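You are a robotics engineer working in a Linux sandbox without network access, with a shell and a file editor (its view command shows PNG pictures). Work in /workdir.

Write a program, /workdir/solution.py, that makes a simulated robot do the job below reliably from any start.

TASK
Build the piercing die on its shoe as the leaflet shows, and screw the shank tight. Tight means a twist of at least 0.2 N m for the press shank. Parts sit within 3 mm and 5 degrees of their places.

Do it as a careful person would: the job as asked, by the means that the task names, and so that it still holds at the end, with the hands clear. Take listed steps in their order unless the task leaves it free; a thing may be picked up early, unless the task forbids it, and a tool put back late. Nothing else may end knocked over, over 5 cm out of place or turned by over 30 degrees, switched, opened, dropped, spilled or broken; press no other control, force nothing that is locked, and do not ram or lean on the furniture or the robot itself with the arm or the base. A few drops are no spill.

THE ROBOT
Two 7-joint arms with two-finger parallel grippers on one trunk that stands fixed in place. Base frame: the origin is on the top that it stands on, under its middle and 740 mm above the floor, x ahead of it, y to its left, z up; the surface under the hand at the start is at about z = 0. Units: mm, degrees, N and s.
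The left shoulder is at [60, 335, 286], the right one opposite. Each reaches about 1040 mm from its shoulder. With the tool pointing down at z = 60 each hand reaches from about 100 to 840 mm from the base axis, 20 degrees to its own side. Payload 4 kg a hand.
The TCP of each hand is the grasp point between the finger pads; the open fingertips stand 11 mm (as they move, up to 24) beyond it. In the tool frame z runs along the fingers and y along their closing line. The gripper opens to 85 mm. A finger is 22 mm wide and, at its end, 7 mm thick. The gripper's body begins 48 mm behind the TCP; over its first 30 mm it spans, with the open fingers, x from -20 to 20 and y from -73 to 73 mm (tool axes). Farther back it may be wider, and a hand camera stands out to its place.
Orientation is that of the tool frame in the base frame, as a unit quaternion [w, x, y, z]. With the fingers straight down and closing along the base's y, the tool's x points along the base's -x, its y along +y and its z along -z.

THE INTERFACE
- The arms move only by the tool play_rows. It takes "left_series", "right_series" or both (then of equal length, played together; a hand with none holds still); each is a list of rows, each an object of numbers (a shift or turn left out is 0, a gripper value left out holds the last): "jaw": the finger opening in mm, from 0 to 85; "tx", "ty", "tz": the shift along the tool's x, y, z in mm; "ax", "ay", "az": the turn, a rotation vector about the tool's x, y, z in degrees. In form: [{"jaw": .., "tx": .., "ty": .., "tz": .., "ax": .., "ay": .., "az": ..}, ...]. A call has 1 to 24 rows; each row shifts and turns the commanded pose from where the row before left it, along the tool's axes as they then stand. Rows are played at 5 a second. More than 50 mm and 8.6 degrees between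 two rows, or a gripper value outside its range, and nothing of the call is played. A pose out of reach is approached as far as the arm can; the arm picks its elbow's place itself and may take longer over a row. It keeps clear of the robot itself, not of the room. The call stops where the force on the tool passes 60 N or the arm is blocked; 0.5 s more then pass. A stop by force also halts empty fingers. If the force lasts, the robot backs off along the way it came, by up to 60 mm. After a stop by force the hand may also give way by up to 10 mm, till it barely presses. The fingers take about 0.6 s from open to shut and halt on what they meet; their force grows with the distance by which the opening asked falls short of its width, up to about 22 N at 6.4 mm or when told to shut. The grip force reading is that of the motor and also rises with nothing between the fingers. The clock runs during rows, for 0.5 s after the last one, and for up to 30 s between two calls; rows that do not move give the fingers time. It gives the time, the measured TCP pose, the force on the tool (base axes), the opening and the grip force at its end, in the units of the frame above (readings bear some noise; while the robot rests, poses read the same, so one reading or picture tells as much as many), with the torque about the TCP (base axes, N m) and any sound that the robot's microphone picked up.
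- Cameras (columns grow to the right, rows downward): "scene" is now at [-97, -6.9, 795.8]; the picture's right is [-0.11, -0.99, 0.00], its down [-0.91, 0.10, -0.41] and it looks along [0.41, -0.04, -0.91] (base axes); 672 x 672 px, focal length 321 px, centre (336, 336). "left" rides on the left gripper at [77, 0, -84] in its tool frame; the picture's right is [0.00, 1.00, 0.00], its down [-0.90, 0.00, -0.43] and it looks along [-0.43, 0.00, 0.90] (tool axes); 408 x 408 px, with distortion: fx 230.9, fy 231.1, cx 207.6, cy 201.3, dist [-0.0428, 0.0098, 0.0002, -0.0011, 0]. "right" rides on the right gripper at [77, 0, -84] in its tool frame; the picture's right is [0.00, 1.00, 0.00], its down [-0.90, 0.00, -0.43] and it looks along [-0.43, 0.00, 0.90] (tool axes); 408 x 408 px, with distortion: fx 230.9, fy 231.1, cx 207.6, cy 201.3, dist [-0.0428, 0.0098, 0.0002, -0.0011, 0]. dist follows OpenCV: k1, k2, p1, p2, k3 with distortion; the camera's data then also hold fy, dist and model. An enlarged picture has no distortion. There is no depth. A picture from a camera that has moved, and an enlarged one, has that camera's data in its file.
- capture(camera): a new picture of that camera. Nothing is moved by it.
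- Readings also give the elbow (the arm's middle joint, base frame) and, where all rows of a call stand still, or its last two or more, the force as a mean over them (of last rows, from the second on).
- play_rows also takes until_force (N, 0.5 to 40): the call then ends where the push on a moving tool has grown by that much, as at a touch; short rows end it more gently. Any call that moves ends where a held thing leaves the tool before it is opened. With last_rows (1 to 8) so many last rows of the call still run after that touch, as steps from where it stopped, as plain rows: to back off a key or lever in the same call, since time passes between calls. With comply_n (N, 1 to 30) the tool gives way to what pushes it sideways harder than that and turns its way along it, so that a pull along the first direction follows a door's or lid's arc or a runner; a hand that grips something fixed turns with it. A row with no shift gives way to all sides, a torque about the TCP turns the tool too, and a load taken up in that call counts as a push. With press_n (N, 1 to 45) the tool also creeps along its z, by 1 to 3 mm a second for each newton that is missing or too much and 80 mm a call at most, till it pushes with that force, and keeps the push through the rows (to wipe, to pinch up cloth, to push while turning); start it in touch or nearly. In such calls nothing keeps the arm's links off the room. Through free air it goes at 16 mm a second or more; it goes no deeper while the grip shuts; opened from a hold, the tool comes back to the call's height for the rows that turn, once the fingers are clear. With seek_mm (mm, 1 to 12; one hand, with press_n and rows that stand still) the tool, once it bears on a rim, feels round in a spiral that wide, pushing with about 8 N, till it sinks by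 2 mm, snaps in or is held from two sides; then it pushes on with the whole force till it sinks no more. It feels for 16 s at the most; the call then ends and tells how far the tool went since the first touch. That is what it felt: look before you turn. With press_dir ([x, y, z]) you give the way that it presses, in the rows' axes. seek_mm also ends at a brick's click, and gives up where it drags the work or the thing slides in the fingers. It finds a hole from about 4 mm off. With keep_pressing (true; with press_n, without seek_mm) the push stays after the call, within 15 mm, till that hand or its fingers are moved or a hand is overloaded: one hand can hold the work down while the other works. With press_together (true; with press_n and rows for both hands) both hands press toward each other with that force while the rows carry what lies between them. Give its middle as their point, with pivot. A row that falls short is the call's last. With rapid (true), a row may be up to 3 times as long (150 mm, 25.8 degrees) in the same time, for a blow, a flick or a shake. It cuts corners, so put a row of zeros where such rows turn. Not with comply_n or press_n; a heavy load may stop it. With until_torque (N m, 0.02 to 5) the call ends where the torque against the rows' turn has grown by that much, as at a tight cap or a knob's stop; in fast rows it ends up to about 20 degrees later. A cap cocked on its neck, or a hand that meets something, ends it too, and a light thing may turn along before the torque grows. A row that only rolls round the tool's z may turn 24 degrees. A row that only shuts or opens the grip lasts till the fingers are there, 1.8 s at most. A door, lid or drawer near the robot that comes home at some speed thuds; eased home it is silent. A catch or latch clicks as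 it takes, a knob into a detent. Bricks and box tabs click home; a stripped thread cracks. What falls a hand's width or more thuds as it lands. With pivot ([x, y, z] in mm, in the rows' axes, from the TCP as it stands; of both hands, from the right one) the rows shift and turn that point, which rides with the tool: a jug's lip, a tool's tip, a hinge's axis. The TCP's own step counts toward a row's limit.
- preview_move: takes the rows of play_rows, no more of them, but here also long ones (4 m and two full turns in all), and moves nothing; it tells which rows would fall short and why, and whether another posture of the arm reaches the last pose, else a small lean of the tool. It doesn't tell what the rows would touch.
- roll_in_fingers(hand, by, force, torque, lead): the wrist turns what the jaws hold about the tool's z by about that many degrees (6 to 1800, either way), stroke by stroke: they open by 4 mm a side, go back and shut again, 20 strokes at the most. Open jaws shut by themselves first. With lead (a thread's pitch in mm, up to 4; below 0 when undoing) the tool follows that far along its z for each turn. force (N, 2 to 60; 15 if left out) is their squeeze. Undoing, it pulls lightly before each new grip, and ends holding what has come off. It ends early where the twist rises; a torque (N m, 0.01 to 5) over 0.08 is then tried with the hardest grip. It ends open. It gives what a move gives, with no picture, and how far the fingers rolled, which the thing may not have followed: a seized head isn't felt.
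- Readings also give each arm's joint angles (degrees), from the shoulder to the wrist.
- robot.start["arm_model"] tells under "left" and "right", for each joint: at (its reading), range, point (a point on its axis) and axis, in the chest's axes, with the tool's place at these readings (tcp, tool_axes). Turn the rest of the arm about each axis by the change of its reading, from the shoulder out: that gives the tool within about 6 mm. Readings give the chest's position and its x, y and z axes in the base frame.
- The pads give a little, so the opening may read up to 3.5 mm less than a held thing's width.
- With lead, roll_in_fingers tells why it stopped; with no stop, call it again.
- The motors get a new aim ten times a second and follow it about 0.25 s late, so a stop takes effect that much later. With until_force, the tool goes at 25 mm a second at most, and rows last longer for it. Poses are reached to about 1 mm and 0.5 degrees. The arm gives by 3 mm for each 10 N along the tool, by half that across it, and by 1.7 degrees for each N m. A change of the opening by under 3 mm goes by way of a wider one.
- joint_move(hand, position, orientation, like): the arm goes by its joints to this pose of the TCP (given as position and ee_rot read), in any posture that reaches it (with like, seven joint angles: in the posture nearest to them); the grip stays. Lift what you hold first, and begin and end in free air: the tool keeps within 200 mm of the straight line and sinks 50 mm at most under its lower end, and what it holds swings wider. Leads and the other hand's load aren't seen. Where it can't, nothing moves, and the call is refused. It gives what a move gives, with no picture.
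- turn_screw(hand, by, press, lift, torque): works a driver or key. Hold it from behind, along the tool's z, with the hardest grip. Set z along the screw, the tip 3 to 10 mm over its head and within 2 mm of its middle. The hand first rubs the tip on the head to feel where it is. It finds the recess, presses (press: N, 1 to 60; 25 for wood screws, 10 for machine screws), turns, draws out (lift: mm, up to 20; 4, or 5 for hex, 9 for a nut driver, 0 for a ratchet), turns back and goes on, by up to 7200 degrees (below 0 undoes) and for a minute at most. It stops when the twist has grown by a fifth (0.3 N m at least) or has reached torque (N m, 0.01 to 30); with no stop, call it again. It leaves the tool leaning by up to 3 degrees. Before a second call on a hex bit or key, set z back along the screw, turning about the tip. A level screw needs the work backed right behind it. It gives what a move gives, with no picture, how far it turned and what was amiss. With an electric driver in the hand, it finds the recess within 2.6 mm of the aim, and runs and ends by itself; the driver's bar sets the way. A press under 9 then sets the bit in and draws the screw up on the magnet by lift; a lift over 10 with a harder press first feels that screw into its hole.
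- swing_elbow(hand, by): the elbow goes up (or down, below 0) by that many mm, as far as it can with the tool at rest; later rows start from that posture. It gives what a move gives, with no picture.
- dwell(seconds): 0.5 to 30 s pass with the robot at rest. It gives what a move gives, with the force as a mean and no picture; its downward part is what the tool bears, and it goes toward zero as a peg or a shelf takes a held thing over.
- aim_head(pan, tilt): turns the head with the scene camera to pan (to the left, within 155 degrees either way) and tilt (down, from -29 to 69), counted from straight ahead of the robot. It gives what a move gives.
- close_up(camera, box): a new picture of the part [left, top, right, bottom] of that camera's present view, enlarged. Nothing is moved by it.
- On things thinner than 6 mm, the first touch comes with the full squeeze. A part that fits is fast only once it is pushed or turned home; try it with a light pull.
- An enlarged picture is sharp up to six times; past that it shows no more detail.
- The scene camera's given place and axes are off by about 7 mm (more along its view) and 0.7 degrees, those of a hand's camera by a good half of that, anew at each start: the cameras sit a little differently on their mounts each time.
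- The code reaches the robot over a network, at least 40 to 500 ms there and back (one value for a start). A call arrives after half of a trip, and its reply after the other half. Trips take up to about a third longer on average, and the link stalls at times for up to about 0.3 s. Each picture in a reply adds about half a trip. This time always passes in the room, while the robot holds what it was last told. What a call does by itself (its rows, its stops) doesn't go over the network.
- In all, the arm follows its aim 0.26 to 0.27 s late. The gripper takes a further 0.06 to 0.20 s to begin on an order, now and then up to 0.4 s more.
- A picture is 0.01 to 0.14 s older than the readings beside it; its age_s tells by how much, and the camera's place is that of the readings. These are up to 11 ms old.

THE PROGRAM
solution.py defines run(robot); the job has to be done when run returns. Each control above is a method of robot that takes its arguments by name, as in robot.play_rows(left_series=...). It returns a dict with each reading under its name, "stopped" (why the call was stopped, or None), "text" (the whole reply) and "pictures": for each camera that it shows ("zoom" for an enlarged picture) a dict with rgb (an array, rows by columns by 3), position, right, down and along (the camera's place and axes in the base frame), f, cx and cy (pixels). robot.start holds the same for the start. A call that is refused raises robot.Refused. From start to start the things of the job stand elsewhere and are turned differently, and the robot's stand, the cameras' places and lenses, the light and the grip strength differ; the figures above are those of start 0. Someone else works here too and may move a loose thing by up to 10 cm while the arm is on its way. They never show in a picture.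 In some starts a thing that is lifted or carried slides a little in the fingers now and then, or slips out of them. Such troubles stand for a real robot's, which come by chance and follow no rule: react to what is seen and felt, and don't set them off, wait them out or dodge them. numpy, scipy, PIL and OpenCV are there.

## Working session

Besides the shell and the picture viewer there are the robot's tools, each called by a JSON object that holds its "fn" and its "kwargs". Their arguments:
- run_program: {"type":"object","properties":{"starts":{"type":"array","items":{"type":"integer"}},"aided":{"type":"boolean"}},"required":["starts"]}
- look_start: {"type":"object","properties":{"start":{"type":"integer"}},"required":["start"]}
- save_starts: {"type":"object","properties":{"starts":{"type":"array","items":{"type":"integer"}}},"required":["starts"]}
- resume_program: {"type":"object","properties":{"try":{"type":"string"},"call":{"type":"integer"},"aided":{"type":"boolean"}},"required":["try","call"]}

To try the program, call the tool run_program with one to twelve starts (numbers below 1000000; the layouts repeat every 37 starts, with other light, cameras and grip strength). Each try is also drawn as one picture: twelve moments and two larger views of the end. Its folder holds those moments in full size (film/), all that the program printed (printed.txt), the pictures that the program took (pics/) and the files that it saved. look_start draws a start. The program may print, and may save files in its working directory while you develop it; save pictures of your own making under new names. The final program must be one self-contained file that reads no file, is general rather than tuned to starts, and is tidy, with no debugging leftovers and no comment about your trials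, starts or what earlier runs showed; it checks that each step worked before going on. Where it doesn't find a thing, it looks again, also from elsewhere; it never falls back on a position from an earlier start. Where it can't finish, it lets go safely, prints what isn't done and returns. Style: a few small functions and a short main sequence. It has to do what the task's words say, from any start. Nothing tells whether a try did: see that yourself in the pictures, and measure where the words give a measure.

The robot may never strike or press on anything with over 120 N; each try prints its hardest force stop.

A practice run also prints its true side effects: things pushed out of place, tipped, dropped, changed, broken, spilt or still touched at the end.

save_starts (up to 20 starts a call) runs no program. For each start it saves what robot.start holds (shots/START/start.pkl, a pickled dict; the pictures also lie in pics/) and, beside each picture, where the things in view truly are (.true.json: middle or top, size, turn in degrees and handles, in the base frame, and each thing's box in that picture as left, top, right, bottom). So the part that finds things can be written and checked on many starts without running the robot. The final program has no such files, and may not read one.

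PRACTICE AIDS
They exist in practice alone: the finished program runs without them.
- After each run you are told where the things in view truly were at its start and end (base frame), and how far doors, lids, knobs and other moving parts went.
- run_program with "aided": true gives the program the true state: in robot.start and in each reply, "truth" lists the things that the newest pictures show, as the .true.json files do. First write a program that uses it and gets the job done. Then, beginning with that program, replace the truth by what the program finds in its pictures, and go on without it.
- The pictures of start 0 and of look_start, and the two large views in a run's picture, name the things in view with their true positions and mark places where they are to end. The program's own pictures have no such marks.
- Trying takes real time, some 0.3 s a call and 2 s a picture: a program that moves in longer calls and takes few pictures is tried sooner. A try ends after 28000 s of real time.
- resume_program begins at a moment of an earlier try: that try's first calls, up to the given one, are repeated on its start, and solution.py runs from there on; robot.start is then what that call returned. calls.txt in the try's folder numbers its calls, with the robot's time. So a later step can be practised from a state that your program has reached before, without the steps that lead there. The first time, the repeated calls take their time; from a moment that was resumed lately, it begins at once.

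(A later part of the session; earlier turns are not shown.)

```bash
cd /workdir; wc -l dev/p*.py; cat dev/b.sh; cat dev/p6_job.py
```

```text
  258 dev/p1_model.py
  328 dev/p2_plan.py
  142 dev/p3_hand.py
  146 dev/p4_camera.py
  316 dev/p5_see.py
  328 dev/p6_job.py
 1518 total
#!/bin/bash
# b.sh      -> dev build with logging;   b.sh final -> the clean program
cd /workdir/dev
if [ "$1" = final ]; then ./build.sh p1_model.py p2_plan.py p4_camera.py p3_hand.py p5_see.py p6_job.py
else ./build.sh p1_model.py p2_plan.py p4_camera.py p3_hand.py p5_see.py p6_job.py logwrap.py devlog.py "$@"; fi
python3 -m py_compile /workdir/solution.py && wc -l /workdir/solution.py


# ---------------------------------------------------------------- looking round

class Cell:
    """The robot at its bench. The hand that is at work comes first; the other one is parked."""

    def __init__(self, robot):
        self.robot, self.scene = robot, Scene()
        self.hands = [Hand(robot, name, self.scene) for name in ("left", "right")]
        self.head = Camera(robot, "scene")

    def use(self, hand):
        if hand is not self.hands[0]:
            self.hands[0].park()
            self.hands.reverse()
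        return hand


def park_at_start(cell):
    """Park both arms before the room is known: they stay within the space that they have."""
    for hand in cell.hands:
        tools, links = forward(hand.shoulder, hand.joints[None])
        points = np.vstack([links[0], tools[0, :3, 3]])
        side = max(410, (points[:, 1] * hand.side).max() + 60)
        hand.park(TRUNK + hand.other_arm[:2] + [solid(shift(), -200, 220, 5000, 5000),
                                                solid(shift(y=hand.side * (side + 530)), 0, 2000, 5000, 1000),
                                                solid(shift(points[:, 0].max() + 650), 0, 2000, 1000, 5000)])


def find_shoe(cell):
    """Map the bench, the shoe and the leaflet with the head camera; return the view that showed them."""
    scene = cell.scene
    for pan, tilt in ((0, 56), (15, 60), (-15, 52)):
        cell.robot.aim_head(pan=pan, tilt=tilt)
        whole, sharp = cell.head.mosaic()
        scene.bench = bench_in(whole)
        for score, pose in search(sharp, SHOE, shift(), scene.bench, TRUNK):
            if score > SEEN - 0.1:
                scene.things += [Thing(SHOE, pose), Thing(LEAFLET, leaflet_in(whole, pose))]
                return sharp
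    raise Trouble("the shoe is nowhere to be seen")


def views_of_shoe(hand):
    """Pictures of the bare shoe, taken over either end of it with the wrist rolled three ways."""
    shoe, views = hand.scene.shoe, []
    for roll, end, back in ((-90, 70, 150), (0, -70, 190), (0, 70, 150), (90, -70, 150)):
        vantage = hand.vantage((shoe @ shift(end, 0, SHOE.height))[:3, 3], back, roll)
        if vantage.cost < np.inf:
            hand.travel(vantage.joints, vantage.tool)
            views += [hand.look(SHOE, shoe, 25)] + [hand.look(BUTTON, shoe @ shift(x, 0, 15), 50) for x in (55, -55)]
    return views


def get_ready(cell):
    park_at_start(cell)
    views = {cell.head: [find_shoe(cell)]}
    for hand in list(cell.hands):
        views[hand.camera] = views_of_shoe(cell.use(hand))
    calibrate(cell.scene.all(SHOE)[0], views)


def views_of_bench(cell):
    """The head's view of the bench, then the hands' views, first of where the head sees least of it."""
    cell.hands[0].park()
    whole, sharp = cell.head.mosaic()
    yield sharp
    points = points_on(cell.scene.bench, 160, 140)
    for point in points[np.argsort(whole.shade("wood", points, 15))]:
        vantage, hand = min(((hand.vantage(point, 230), hand) for hand in cell.hands), key=lambda each: each[0].cost)
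        if vantage.cost < np.inf:
            with suppress(Trouble):
                cell.use(hand).travel(vantage.joints, vantage.tool)
                yield hand.look(CUP, shift(*point), 90)


def find(cell, kind, seat):
    """Look till all the parts of a kind are known; one that slipped may have fallen into the seat."""
    scene = cell.scene
    for view in views_of_bench(cell):
        if scene.gone and not scene.fills(seat) and in_seat(view, kind, seat, scene.solids()) > SEEN:
            scene.things.append(Thing(kind, seat, seated=True))
        review(scene, view)
        if not scene.lacks(kind):
            return


def locate(hand, part, reach):
    """Measure a part's place, which is known to about that many mm, from close by."""
    view, others = hand.look(part.kind, part.pose, reach + 4), hand.scene.solids(but=part)
    if match(view, part.kind, part.pose, others) is not None:
        score, part.pose = refit(view, part.kind, part.pose, reach, others)
        if score < SEEN - 0.2:
            hand.scene.forget(part)
            raise Trouble(f"the {part.kind.name} is not where it was")


def measure_grip(hand):
    """Measure how the held part sits in the fingers: it may have sunk or, in a shaky grip, turned."""
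    kind, pose, across = hand.part.kind, hand.pose @ hand.grip, hand.pose[:3, 1]
    sway, pitch = (4, 9) if hand.shaky else (0.6, 0.3 if kind.round else 1.5)
    view, axes = hand.look(kind, pose, 12), np.c_[np.cross(across, (0, 0, 1)), across, (0, 0, 1)]
    pose = fit(view, kind, pose, (sway, 0.5, 12 if upright(pose) else 4, 0.3, pitch, 0.5), axes=axes)
    seen = (match(view, kind, pose) or 0) > 0.2
    if seen:
        risen = 0 if hand.shaky else max(0, (pose - hand.pose @ hand.grip)[2, 3] - 1)
        hand.grip = inv(hand.pose) @ shift(z=-risen) @ pose
    return seen


# ---------------------------------------------------------------- handling a part

def approach(cell, seat, parts):
    """Bring a hand over one of the parts, look at it and its neighbours, and return the plan for it."""
    best = decide(cell.hands, sorted(parts, key=lambda part: apart(part.pose, seat)), seat)
    for _ in range(4):
        hand, part = cell.use(best.arm), best.part
        hand.jaws(best.pick.jaw)
        hand.travel(best.pick.joints, best.pick.hover)
        review(cell.scene, hand.look(part.kind, part.pose, 90))
        if part not in cell.scene.things:
            raise Trouble(f"the {part.kind.name} is not where it was")
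        locate(hand, part, 12)
        best = decide(cell.hands, [part], seat)
        if best.arm is hand and np.abs(best.pick.joints - hand.joints).max() < 20:
            if abs(hand.opening - best.pick.jaw) > 4:
                hand.jaws(best.pick.jaw)
            hand.go(best.pick.hover)
            return best
    raise Trouble(f"no steady plan was found for the {part.kind.name}")


def grasp(hand, part, pick):
    """Go down to a part from the hover, grip it and lift it."""
    grip = inv(pick.tool) @ part.pose
    hand.go(raised(pick.tool, 45, pick.slant))
    locate(hand, part, 8)
    tool = part.pose @ inv(grip)
    if apart(tool, pick.tool) > 6:
        raise Trouble(f"the {part.kind.name} has moved")
    hand.go(raised(tool, part.kind.height - part.kind.grip + part.kind.pinch + 5, pick.slant))
    hand.go(tool, step=6, until_force=6)
    hand.settle(tool)
    locate(hand, part, 4)
    if apart(part.pose @ inv(grip), tool) > 3.5:
        raise Trouble(f"the {part.kind.name} has moved")
    hand.jaws(0)
    if abs(hand.opening - part.kind.width) > 5:
        hand.jaws(pick.jaw)
        raise Trouble(f"the jaws missed the {part.kind.name}")
    hand.part, hand.grip, hand.shaky = part, inv(hand.pose) @ part.pose, False
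    hand.grip[1, 3] = 0
    hand.go(raised(hand.pose, 30, pick.slant), step=10)
    hand.go(raised(hand.pose, pick.hover[2, 3] - hand.pose[2, 3], pick.slant), step=25)
    if not measure_grip(hand) and not part.kind.round:
        raise Trouble(f"the {part.kind.name} hangs askew in the fingers")


def aim(hand, goal):
    """The tool pose at which the held part is let go at its goal, with the hand turned as it is."""
    tools = releases(hand.part.kind, goal, hand.grip)
    return tools[np.argmin(np.abs(tools - hand.pose)[:, :3, :3].sum((1, 2)))]


def pressing(hand, force):
    """The options of a call in which the tool pushes straight down."""
    return {"press_n": force, "press_dir": (-hand.pose[2, :3]).tolist()}


def put(hand, goal, depth):
    """Carry the held part over its goal, ease it down by depth, and let go."""
    part = hand.part
    place = hand.place(part, hand.grip, goal)
    if place.cost == np.inf:
        raise Trouble(f"the hand cannot set the {part.kind.name} down as it holds it")
    hand.travel(place.joints, place.hover)
    for _ in range(3):
        entry = goal[2, 3] + depth - (aim(hand, goal) @ hand.grip)[2, 3]
        hand.go(shift(z=max(0, entry) + 22) @ aim(hand, goal), step=30)
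        measure_grip(hand)
        tool = aim(hand, goal)
        hand.go(shift(z=max(0, entry) + 6) @ tool, step=10)
        hand.settle(shift(z=max(0, entry) + 6) @ tool)
        hand.glide(shift(z=-1) @ tool, step=5, until_force=7)
        if hand.pose[2, 3] > tool[2, 3] + 3 and depth:
            hand.play([{}, {}], seek_mm=3, **pressing(hand, 10))
        if hand.pose[2, 3] < tool[2, 3] + max(5, entry - 8):
            break
        hand.lift(entry + 10 + tool[2, 3] - hand.pose[2, 3], 8)
        hand.shaky = True
    else:
        raise Trouble(f"the {part.kind.name} does not go in")
    part.pose, hand.part = goal, None
    hand.jaws(place.jaw)
    hand.go(shift(z=50) @ hand.pose, step=20)


def push_home(hand, part):
    """Push on a part's top with the fingertips, and tell how much too high it stands."""
    top = part.pose[2, 3] + part.kind.height
    hand.jaws(part.kind.width - 8)
    hand.lift(top - 7 - lowest_finger(hand.pose, hand.opening), 4, until_force=6)
    proud = lowest_finger(hand.pose, hand.opening) - top
    hand.lift(30)
    return proud


def confirm(hand, part):
    """Make sure that the part under the hand sits in its seat: by sight or, in doubt, by touch."""
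    kind, scene = part.kind, hand.scene
    view = hand.look(kind, part.pose, 15)
    proud = 0 if in_seat(view, kind, part.pose, scene.solids(but=part)) > SEEN - 0.15 else push_home(hand, part)
    if proud < -4 or tint(view, kind, part.pose[None])[0] < 0.15:
        scene.forget(part)
        raise Trouble(f"the {kind.name} is not in its seat")
    if proud > 2.5:
        part.pose = shift(z=proud) @ part.pose
        raise Trouble(f"the {kind.name} stands too high")
    part.seated = True


def drag(hand, best):
    """Press closed fingertips on a flat part, or into a hole of it, and draw it along."""
    hand.go(shift(z=6) @ best.pick.tool)
    hand.settle(shift(z=3) @ best.pick.tool)
    if hand.glide(shift(z=-best.part.kind.height - 3) @ best.pick.tool, step=3, until_force=5):
        raise Trouble(f"the fingertips missed the {best.part.kind.name}")
    hand.play([{}, {}], **pressing(hand, 8))
    hand.glide(shift(*best.way) @ hand.pose, step=7, **pressing(hand, 8))
    best.part.pose = best.goal


def clear_away(hand):
    """Set down whatever the hand holds, and lift the hand."""
    hand.rise(CARRY - 10)
    for spot in free_spots(hand.scene, hand.part) if hand.part else ():
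        if hand.place(hand.part, hand.grip, spot).cost < np.inf:
            put(hand, spot, 0)
            hand.rise(CARRY - 10)
            return


# ---------------------------------------------------------------- the job

# The leaflet's steps: the part, x and z of its foot in the shoe's frame, and how far it slides in.
STEPS = ((BLOCK, 0, 25, 29), (BUTTON, 20, 25, 16), (BUTTON, -20, 25, 16), (STRIPPER, 0, 41, 13),
         (PILLAR, 78, 5, 20), (PILLAR, -78, 5, 20), (SPRING, 78, 30, 97), (SPRING, -78, 30, 97),
         (PUNCH_PLATE, 0, 80, 47), (PUNCH, 20, 49, 47), (PUNCH, -20, 49, 47), (TOP_PLATE, 0, 96, 31),
         (SHANK, 0, 96, 16))
TWIST, TIGHT = 0.35, 0.23   # N m to which the shank is rolled, and N m from which it counts as tight
PITCH, THREAD = 1.5, 10     # the lead of its thread, and how far it screws in


def advance(cell, kind, seat, depth):
    """Bring a part of this kind into the seat, or else nearer to it."""
    best = approach(cell, seat, cell.scene.loose(kind))
    if best.way is not None:
        drag(best.arm, best)
        return
    grasp(best.arm, best.part, best.pick)
    put(best.arm, best.goal, depth if best.goal is seat else 0)
    if best.goal is seat:
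        confirm(best.arm, best.part)


def mount(cell, kind, seat, depth):
    """Seat a part of this kind, taking up the work again after each mishap."""
    scene = cell.scene
    for _ in range(14):
        try:
            clear_away(cell.hands[0])
            if scene.lacks(kind) and (scene.gone or not scene.loose(kind)):
                find(cell, kind, seat)
            if scene.loose(kind) and not scene.fills(seat):
                advance(cell, kind, seat, depth)
        except Trouble as trouble:
            print(f"Trying again: {trouble}.")
            continue
        if scene.fills(seat):
            return
        if not scene.loose(kind):
            raise Trouble(f"the {kind.name} is nowhere to be seen")
    raise Trouble(f"the {kind.name} could not be seated")


def twist_of(reply):
    """The twist at which rolling has stopped; 0 if it has not."""
    why = reply["stopped"] or ""
    told = re.search(r"([\d.]+) N m", why)
    return float(told[1]) if told else TWIST * ("rose to the torque asked" in why)


def tighten(cell):
    """Grip the shank from straight above and roll it home; check its twist and its height."""
    shank = cell.scene.all(SHANK)[0]
    cell.hands[0].rise(CARRY + 30)
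    pick, hand = min(((hand.pick(shank, shank.pose, 0), hand) for hand in cell.hands), key=lambda each: each[0].cost)
    if pick.cost == np.inf:
        raise Trouble("no hand can get over the shank")
    cell.use(hand).jaws(pick.jaw)
    hand.travel(pick.joints, shift(z=20) @ pick.hover)
    hand.go(pick.tool, step=6, until_force=6)
    hand.settle(pick.tool)
    rolls = (hand.read(cell.robot.roll_in_fingers(hand=hand.name, by=1800, torque=TWIST, lead=PITCH)) for _ in range(8))
    tight = any(twist_of(reply) > TIGHT for reply in rolls)
    hand.go(shift(z=50) @ hand.pose, step=20)
    if not tight:
        raise Trouble("the shank does not get tight")
    shank.pose = shift(z=-THREAD) @ shank.pose
    confirm(hand, shank)


def run(robot):
    cell, steps = Cell(robot), list(STEPS)
    try:
        get_ready(cell)
        while steps:
            kind, x, z, depth = steps[0]
            mount(cell, kind, cell.scene.shoe @ shift(x, 0, z), depth)
            steps.pop(0)
        tighten(cell)
        print("The die is built and its shank is tight.")
    except (Trouble, robot.Refused) as trouble:
        print(f"Stopped: {trouble}. Not done:", ", ".join([step[0].name for step in steps] + ["tightening the shank"]))
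    with suppress(Trouble, robot.Refused):
        clear_away(cell.hands[0])
        cell.hands[0].rise(CARRY + 50)
```

```bash
cd /workdir; cat dev/p5_see.py
```

```text
# ---------------------------------------------------------------- fitting shapes to pictures

SEEN = 0.6                  # the match from which a thing counts as found


@cache
def lines_of(kind):
    """Points and tangents along a shape's edges; a round shape is taken as seen from its +x."""
    def line(a, b, count):
        along = np.subtract(b, a)
        return np.c_[np.linspace(a, b, count), np.tile(along / np.linalg.norm(along), (count, 1))]

    lines = []
    for x, z, radius in kind.rings:
        angles = np.linspace(0, 2 * np.pi, 32 if kind.round else 16, endpoint=False)
        cos, sin = np.cos(angles), np.sin(angles)
        lines.append(np.c_[x + radius * cos, radius * sin, z + 0 * cos, -sin, cos, 0 * cos])
    for bottom, top, *size in kind.sections:
        for side in (1, -1):
            if kind.round:
                y = side * size[0]
                lines.append(line((0, y, bottom + 1.5), (0, y, top - 1.5), min(16, int((top - bottom - 2) / 2.5))))
            else:
                x, y = np.array(size) / 2 - 0.5
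                for z, count in ((top, 16), (bottom, 16 if kind in BLUNT else 4)):
                    lines.append(line((9 - x, side * y, z), (x - 9, side * y, z), count))
                    lines.append(line((side * x, 9 - y, z), (side * x, y - 9, z), count * 3 // 4))
    return np.vstack(lines)


@cache
def spots_of(kind):
    """Points on a shape that show its colour."""
    bottom, top, *size = kind.sections[-1]
    if kind.round:
        angles = np.arange(10) * np.pi / 5
        return np.c_[0.7 * size[0] * np.cos(angles), 0.7 * size[0] * np.sin(angles), top - np.arange(10) % 2 * 3 - 1]
    return np.array([(x * (size[0] / 2 - 6), y * (size[1] / 2 - 7), top)
                     for x in np.linspace(-1, 1, 7) for y in (1, -1)])


def facing(kind, poses, eye):
    """The poses, with a round shape turned about its own axis so that its +x faces the eye."""
    if not kind.round:
        return poses
    toward = ((eye - poses[:, :3, 3])[:, None] @ poses[:, :3, :3])[:, 0]
    turned = poses.copy()
    turned[:, :3, :3] = poses[:, :3, :3] @ Rotation.from_euler("z", np.arctan2(toward[:, 1], toward[:, 0])).as_matrix()
    return turned


def in_sight(view, points, solids):
    """Which points are hidden neither by the solids round them nor by the fingers before the camera."""
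    rays = view.pose[:3, 3] - points
    lengths = np.linalg.norm(rays, axis=1)[:, None]
    seen = view.shows(view.project(points))
    near_thing, near_camera = np.r_[1.5, 3:100:3, 100:300:8], (lengths - np.arange(30, 160, 3)).clip(1.5)
    for steps, screens in ((near_thing, solids), (near_camera, view.blinds)):
        seen &= distance(points[:, None] + rays[:, None] * (steps / lengths)[..., None], screens, 0).min(1) > -0.5
    return seen


def outline(view, kind, pose, others=()):
    """Points on the edges that a view shows of a thing, and points a little further along these edges."""
    pose, lines = facing(kind, pose[None], view.pose[:3, 3])[0], lines_of(kind)
    points, further = apply(pose, lines[:, :3]), apply(pose, lines[:, :3] + lines[:, 3:] / 5)
    own = solids_of(Thing(kind, pose))
    seen = in_sight(view, points, own + list(others))
    if kind in BLUNT:
        outermost = distance(points + (points - view.pose[:3, 3]) / 60, own) > -1
        seen &= outermost | (np.arange(len(points)) < 16 * len(kind.rings))
    return points[seen], further[seen]


def traced(view, points, further):
    """Pixels and normals of an outline."""
    pixels = view.project(points)
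    along = view.project(further) - pixels
    return pixels, along[..., ::-1] * [1, -1] / (np.linalg.norm(along, axis=-1, keepdims=True) + 1e-6)


def tint(view, kind, poses, colour=None):
    """How much of a kind's colour, or of another, the view shows where it would be at each of the poses."""
    return view.shade(colour or kind.colour, apply(poses, spots_of(kind))).mean(1)


def contrast(view, kind, poses, gap, others=None):
    """How well a round part stands out at each of the poses, from a gap inside its sides to a gap outside."""
    poses = facing(kind, poses, view.pose[:3, 3])
    sides = [(radius, z) for bottom, top, radius in kind.sections if top - bottom > 4
             for z in np.linspace(bottom + 2, top - 2, 5)]
    inner, outer = (apply(poses, np.array([(0, side * (radius + step), z) for radius, z in sides for side in (1, -1)]))
                    for step in (-gap, gap))
    steps = np.maximum(view.shade("wood", outer) - view.shade("wood", inner),
                       view.shade(kind.colour, inner) - view.shade(kind.colour, outer))
    seen = np.ones(len(sides)) if others is None else in_sight(view, outer[0], list(others)).reshape(-1, 2).all(1)
    return steps.reshape(len(poses), -1, 2).min(2).clip(0) @ seen / max(3, seen.sum())


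def match(view, kind, pose, others=()):
    """How well a view bears out that a thing is at a pose, from 0 to about 1; None if it cannot tell."""
    (points, further), scale = outline(view, kind, pose, others), view.scale(pose[:3, 3])
    if len(points) < 28 or scale < 0.6:
        return None
    shape = view.agreement(*traced(view, points, further), 0.45 * scale)
    if not upright(pose):
        return max(shape, 0.62 * (shape + contrast(view, kind, pose[None], 1 + 1.5 / scale, others)[0]))
    spots = apply(pose, spots_of(kind))
    spots = spots[in_sight(view, spots, list(others))]
    return shape * min(1, 0.3 + view.shade(kind.colour, spots).mean()) if len(spots) else shape


def fit(view, kind, pose, spread, others=(), axes=np.eye(3)):
    """The pose near by at which a shape fits a view best. Spread tells how far it may be shifted
    along, and turned about, each of the axes. Random trials get close; least squares do the rest."""
    spread, dice = np.array(spread, float), np.random.default_rng(0)
    frame = shift(*(pose @ shift(z=kind.height * 0.8))[:3, 3])
    frame[:3, :3] = axes
    change, scale = np.zeros(6), view.scale(frame[:3, 3])

    def moved(six):
        return frame @ nudge(six) @ inv(frame)

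    for share, reach in ((1, 0), (0.35, 0), (0.1, 0), (0, 3.5), (0, 2.5), (0, 2)):
        points, further = outline(view, kind, moved(change) @ pose, others)
        if len(points) < 12:
            break
        pixels, normals = traced(view, points, further)
        slopes = np.stack([view.project(apply(moved(step), points)) - pixels for step in np.eye(6) / 10], -1) * 10
        if share:
            trials = dice.uniform(-share, share, (1500, 6)) * spread
            shifts = np.einsum("pak,tk->tpa", slopes, trials)
            scores = view.agreement(pixels + shifts, normals, shifts.std() / 7 + 0.3 * scale)
            change += trials[np.argmax(scores - 0.03 * (((change + trials) / (spread + 1e-6)) ** 2).sum(1))]
        else:
            offsets, trust = view.offsets(pixels, normals, reach)
            across = np.einsum("pak,pa->pk", slopes, normals) * spread
            weights = trust / (1 + (2.5 * offsets / reach) ** 2) * 20 / len(points) / (0.3 + 0.15 * scale) ** 2
            change += spread * np.linalg.solve(across.T * weights @ across + 9 * np.eye(6),
                                               across.T * weights @ offsets - 9 * change / (spread + 1e-6))
    return moved(change) @ pose


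def centred(view, kind, pose, others):
    """The pose, moved only sideways, at which a part that lies on its side stands out best."""
    dice = np.random.default_rng(0)
    for reach in (6, 3, 1.5):
        middle = shift(*(pose @ shift(z=kind.height / 2))[:3, 3]) @ turn(z=heading(pose))
        changes = dice.uniform(-reach, reach, (150, 2)) * (1, 100 / kind.height)
        trials = np.array([pose] + [middle @ shift(y=y) @ turn(z=angle) @ inv(middle) @ pose for y, angle in changes])
        pose = trials[np.argmax(contrast(view, kind, trials, 0.8 + reach / 4, others))]
    return pose


def refit(view, kind, pose, reach, others):
    """The match and the pose of a thing that rests on a level face, if it is known to about that many mm."""
    twist = 0 if kind.round and upright(pose) else min(15, 4 + reach / 2)
    poses = [fit(view, kind, pose, (reach, reach, 0, 0, 0, twist), others)]
    if not upright(pose):
        poses.append(centred(view, kind, poses[0], others))
        poses.append(fit(view, kind, poses[1], (4, 4, 0, 0, 0, 3), others))
    return max(((match(view, kind, pose, others) or 0, pose) for pose in poses), key=lambda each: each[0])


def in_seat(view, kind, seat, others):
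    """How well a view bears out that a part sits in a seat; the higher it seems to stand, the less."""
    pose = fit(view, kind, seat, (1, 1, 12, 0.3, 0.3, 0.5), others)
    return (match(view, kind, pose, others) or 0) * ramp(abs(pose[2, 3] - seat[2, 3]), 4, 2)


def search(view, kind, rest, support, others):
    """The matches and poses at which a kind shows over a support, best first; rest is its pose at the origin."""
    step, top = 3 if kind.round else 6, apply(rest, spots_of(kind)).mean(0)
    grid = points_on(support, step)
    grid = grid[view.shows(view.project(grid + [0, 0, top[2]]))]
    if not len(grid):
        return []
    scale = view.scale(np.median(grid, 0))
    grid = grid[view.shade(kind.colour, grid + [0, 0, top[2]], 4 * scale) > 0.3]
    if not upright(rest):
        grid = grid[view.shade(kind.colour, grid + [0, 0, top[2]], 22 * scale) < 0.55]
    grid = grid[distance(grid + [0, 0, top[2]], others, 3) > 2]
    angles = range(0, 180, 5) if not kind.round else [0] if upright(rest) else range(0, 360, int(400 / kind.height))
    poses, scores, found = [np.zeros((0, 4, 4))], [[]], []
    for angle, first in product(angles, range(0, len(grid), 4000)):
        trials = np.tile(turn(z=angle) @ shift(-top[0], -top[1]) @ rest, (len(grid[first:first + 4000]), 1, 1))
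        trials[:, :3, 3] += grid[first:first + 4000]
        trials = trials[tint(view, kind, trials) > 0.5]
        if len(trials):
            poses.append(trials)
            shape = (rough_match(view, kind, trials, 0.45 * step * scale) if upright(rest)
                     else contrast(view, kind, trials, 3))
            scores.append(shape * (0.5 + tint(view, kind, trials) / 2))
    poses, scores = np.vstack(poses), np.concatenate(scores)
    while len(found) < 8 and len(poses) and scores.max() > 0.12:
        pose = poses[np.argmax(scores)]
        keep = np.linalg.norm(poses[:, :3, 3] - pose[:3, 3], axis=1) > 3 * step
        poses, scores = poses[keep], scores[keep]
        marks, share = (spots_of(kind), 0.5) if upright(pose) else (np.linspace((0, 0, 0), (0, 0, kind.height), 7), 1)
        if fits_in(kind, pose, others) and in_sight(view, apply(pose, marks), others).mean() >= share:
            found.append(refit(view, kind, pose, step if upright(pose) else 8, others))
    return sorted(found, key=lambda each: -each[0])


def fits_in(kind, pose, others):
    return clearance(pose[None], balls_of(kind, np.eye(4)), others)[0] > -7


def rough_match(view, kind, poses, slack):
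    """A quick measure of how well a shape fits at each of many poses."""
    poses, lines = facing(kind, poses, view.pose[:3, 3]), lines_of(kind)
    lines = lines[(lines[:, 2] > kind.height - 1) | (lines[:, 0] >= 0) & kind.round][::2]
    pixels, normals = traced(view, apply(poses, lines[:, :3]), apply(poses, lines[:, :3] + lines[:, 3:] / 5))
    return view.agreement(pixels, normals, slack)


def calibrate(shoe, views):
    """Find how the cameras really sit, and where the shoe really is, from their views of it."""
    cameras, sightings = list(views), []
    for index, camera in enumerate(cameras):
        for view in views[camera]:
            pose = fit(view, SHOE, shoe.pose, (25, 25, 0, 0, 0, 3))
            pose = fit(view, SHOE, pose, (4, 4, 9, 1, 1, 1))
            if (match(view, SHOE, pose) or 1) > 0.4:
                points, further = outline(view, SHOE, pose)
                pixels, normals = traced(view, points, further)
                offsets, trust = view.offsets(pixels, normals, 2.5)
                sightings.append((index, view, apply(inv(pose), points), pixels + offsets[:, None] * normals,
                                  normals * trust[:, None] / view.scale(pose[:3, 3])))
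    doubt = np.ravel([(7, 7, 12, 0.7, 0.7, 0.7) if camera.name == "scene" else (4, 4, 6, 0.4, 0.4, 0.4)
                      for camera in cameras])

    def placed(values):
        return shift(*values[:2]) @ shoe.pose @ turn(z=values[2])

    def misses(values):
        fixes = [nudge(six) for six in values[3:].reshape(-1, 6)]
        return np.concatenate([((view.project(apply(placed(values), points), view.given @ fixes[index]) - pixels)
                                * normals).sum(1) for index, view, points, pixels, normals in sightings]
                              + [0.3 * values[3:] / doubt])

    values = least_squares(misses, least_squares(misses, np.zeros(3 + len(doubt))).x, loss="soft_l1", f_scale=0.3).x
    shoe.pose = placed(values)
    for camera, six in zip(cameras, values[3:].reshape(-1, 6)):
        camera.fix = nudge(six)


# ---------------------------------------------------------------- keeping track of the things

def bench_in(view):
    """The bench top as a box: the largest patch of wood that a view shows."""
    wood = cv2.erode((view.colours["wood"] > 0.5).astype(np.uint8), np.ones((3, 3)))
    count, labels, sizes, _ = cv2.connectedComponentsWithStats(wood)
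    if count < 2:
        raise Trouble("the bench is not in view")
    grid = points_on(solid(shift(500), 0, 0, 1600, 1800), 10)
    patch = sample(np.float32(labels == 1 + np.argmax(sizes[1:, cv2.CC_STAT_AREA])), view.project(grid) / 2) > 0.5
    middle, size, angle = cv2.minAreaRect(grid[patch, :2].astype(np.float32))
    return solid(shift(*middle) @ turn(z=angle), -200, 0, *size)


def leaflet_in(view, shoe):
    """The pose of the leaflet, which leans on its stand at one of the shoe's long sides."""
    poses = np.array([shoe @ turn(z=angle) @ shift(y=135) @ turn(x=LEAFLET_LEAN) @ shift(y=148) for angle in (0, 180)])
    wood = view.shade("wood", apply(poses, points_on(solid(shift(), 0, 0, 340, 200), 20)))
    return fit(view, LEAFLET, poses[np.argmin(wood.mean(1))], (70, 40, 0, 0, 0, 5), axes=shoe[:3, :3])


def rests_of(scene, kind):
    """How a kind may rest, likeliest first: its pose at the origin, and the thing that bears it, if any."""
    fallen = kind.width and any(thing.kind is kind for thing in scene.gone)
    standing, lying = [shift()], [kind.on_its_side] if fallen and kind.lying else []
    if kind is PILLAR:
        yield shift(z=PILLAR_IN_RACK), next(iter(scene.all(RACK)), None)
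    if fallen or kind is not PILLAR:
        yield from ((rest, None) for rest in standing + lying)
    for thing in scene.things if fallen else ():
        if upright(thing.pose) and not thing.kind.round:
            top = shift(z=thing.pose[2, 3] + thing.kind.height)
            yield from ((top @ rest, thing) for rest in (lying if kind is PILLAR else standing + lying))


def credit(scene, kind, pose):
    """What speaks for a find beside its match: a shape that is seldom mimicked, and no let-down at that place."""
    rare = -0.1 if not kind.round else 0.07 if upright(pose) else 0.06 * (kind is PILLAR)
    let_downs = sum(thing.kind is kind and upright(thing.pose) == upright(pose) and apart(thing.pose, pose) < 15
                    for thing in scene.gone)
    return rare - min(0.15, 0.08 * let_downs)


def discover(scene, view, kind):
    """Add to the scene the things of a kind that it lacks and that the view shows."""
    found = []
    for rest, bearer in rests_of(scene, kind):
        support = solids_of(bearer)[0] if bearer else scene.bench
        for score, pose in search(view, kind, rest, support, scene.solids(but=bearer) + TRUNK):
            found.append((score + credit(scene, kind, pose), pose, bearer))
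    for score, pose, bearer in sorted(found, key=lambda each: -each[0]):
        if score > SEEN and scene.lacks(kind) and fits_in(kind, pose, scene.solids(but=bearer)):
            scene.things.append(Thing(kind, pose))


def review(scene, view):
    """Bring what is known of the loose things into line with a view."""
    for thing in [thing for thing in scene.things if thing.kind in LOOSE and not thing.seated]:
        others = scene.solids(but=thing)
        if match(view, thing.kind, thing.pose, others) is not None:
            score, pose = refit(view, thing.kind, thing.pose, 12, others)
            if score > SEEN - 0.1:
                thing.pose = pose
            elif tint(view, thing.kind, thing.pose[None], "wood")[0] > 0.3:
                scene.forget(thing)
    for kind in filter(scene.lacks, LOOSE):
        discover(scene, view, kind)
```

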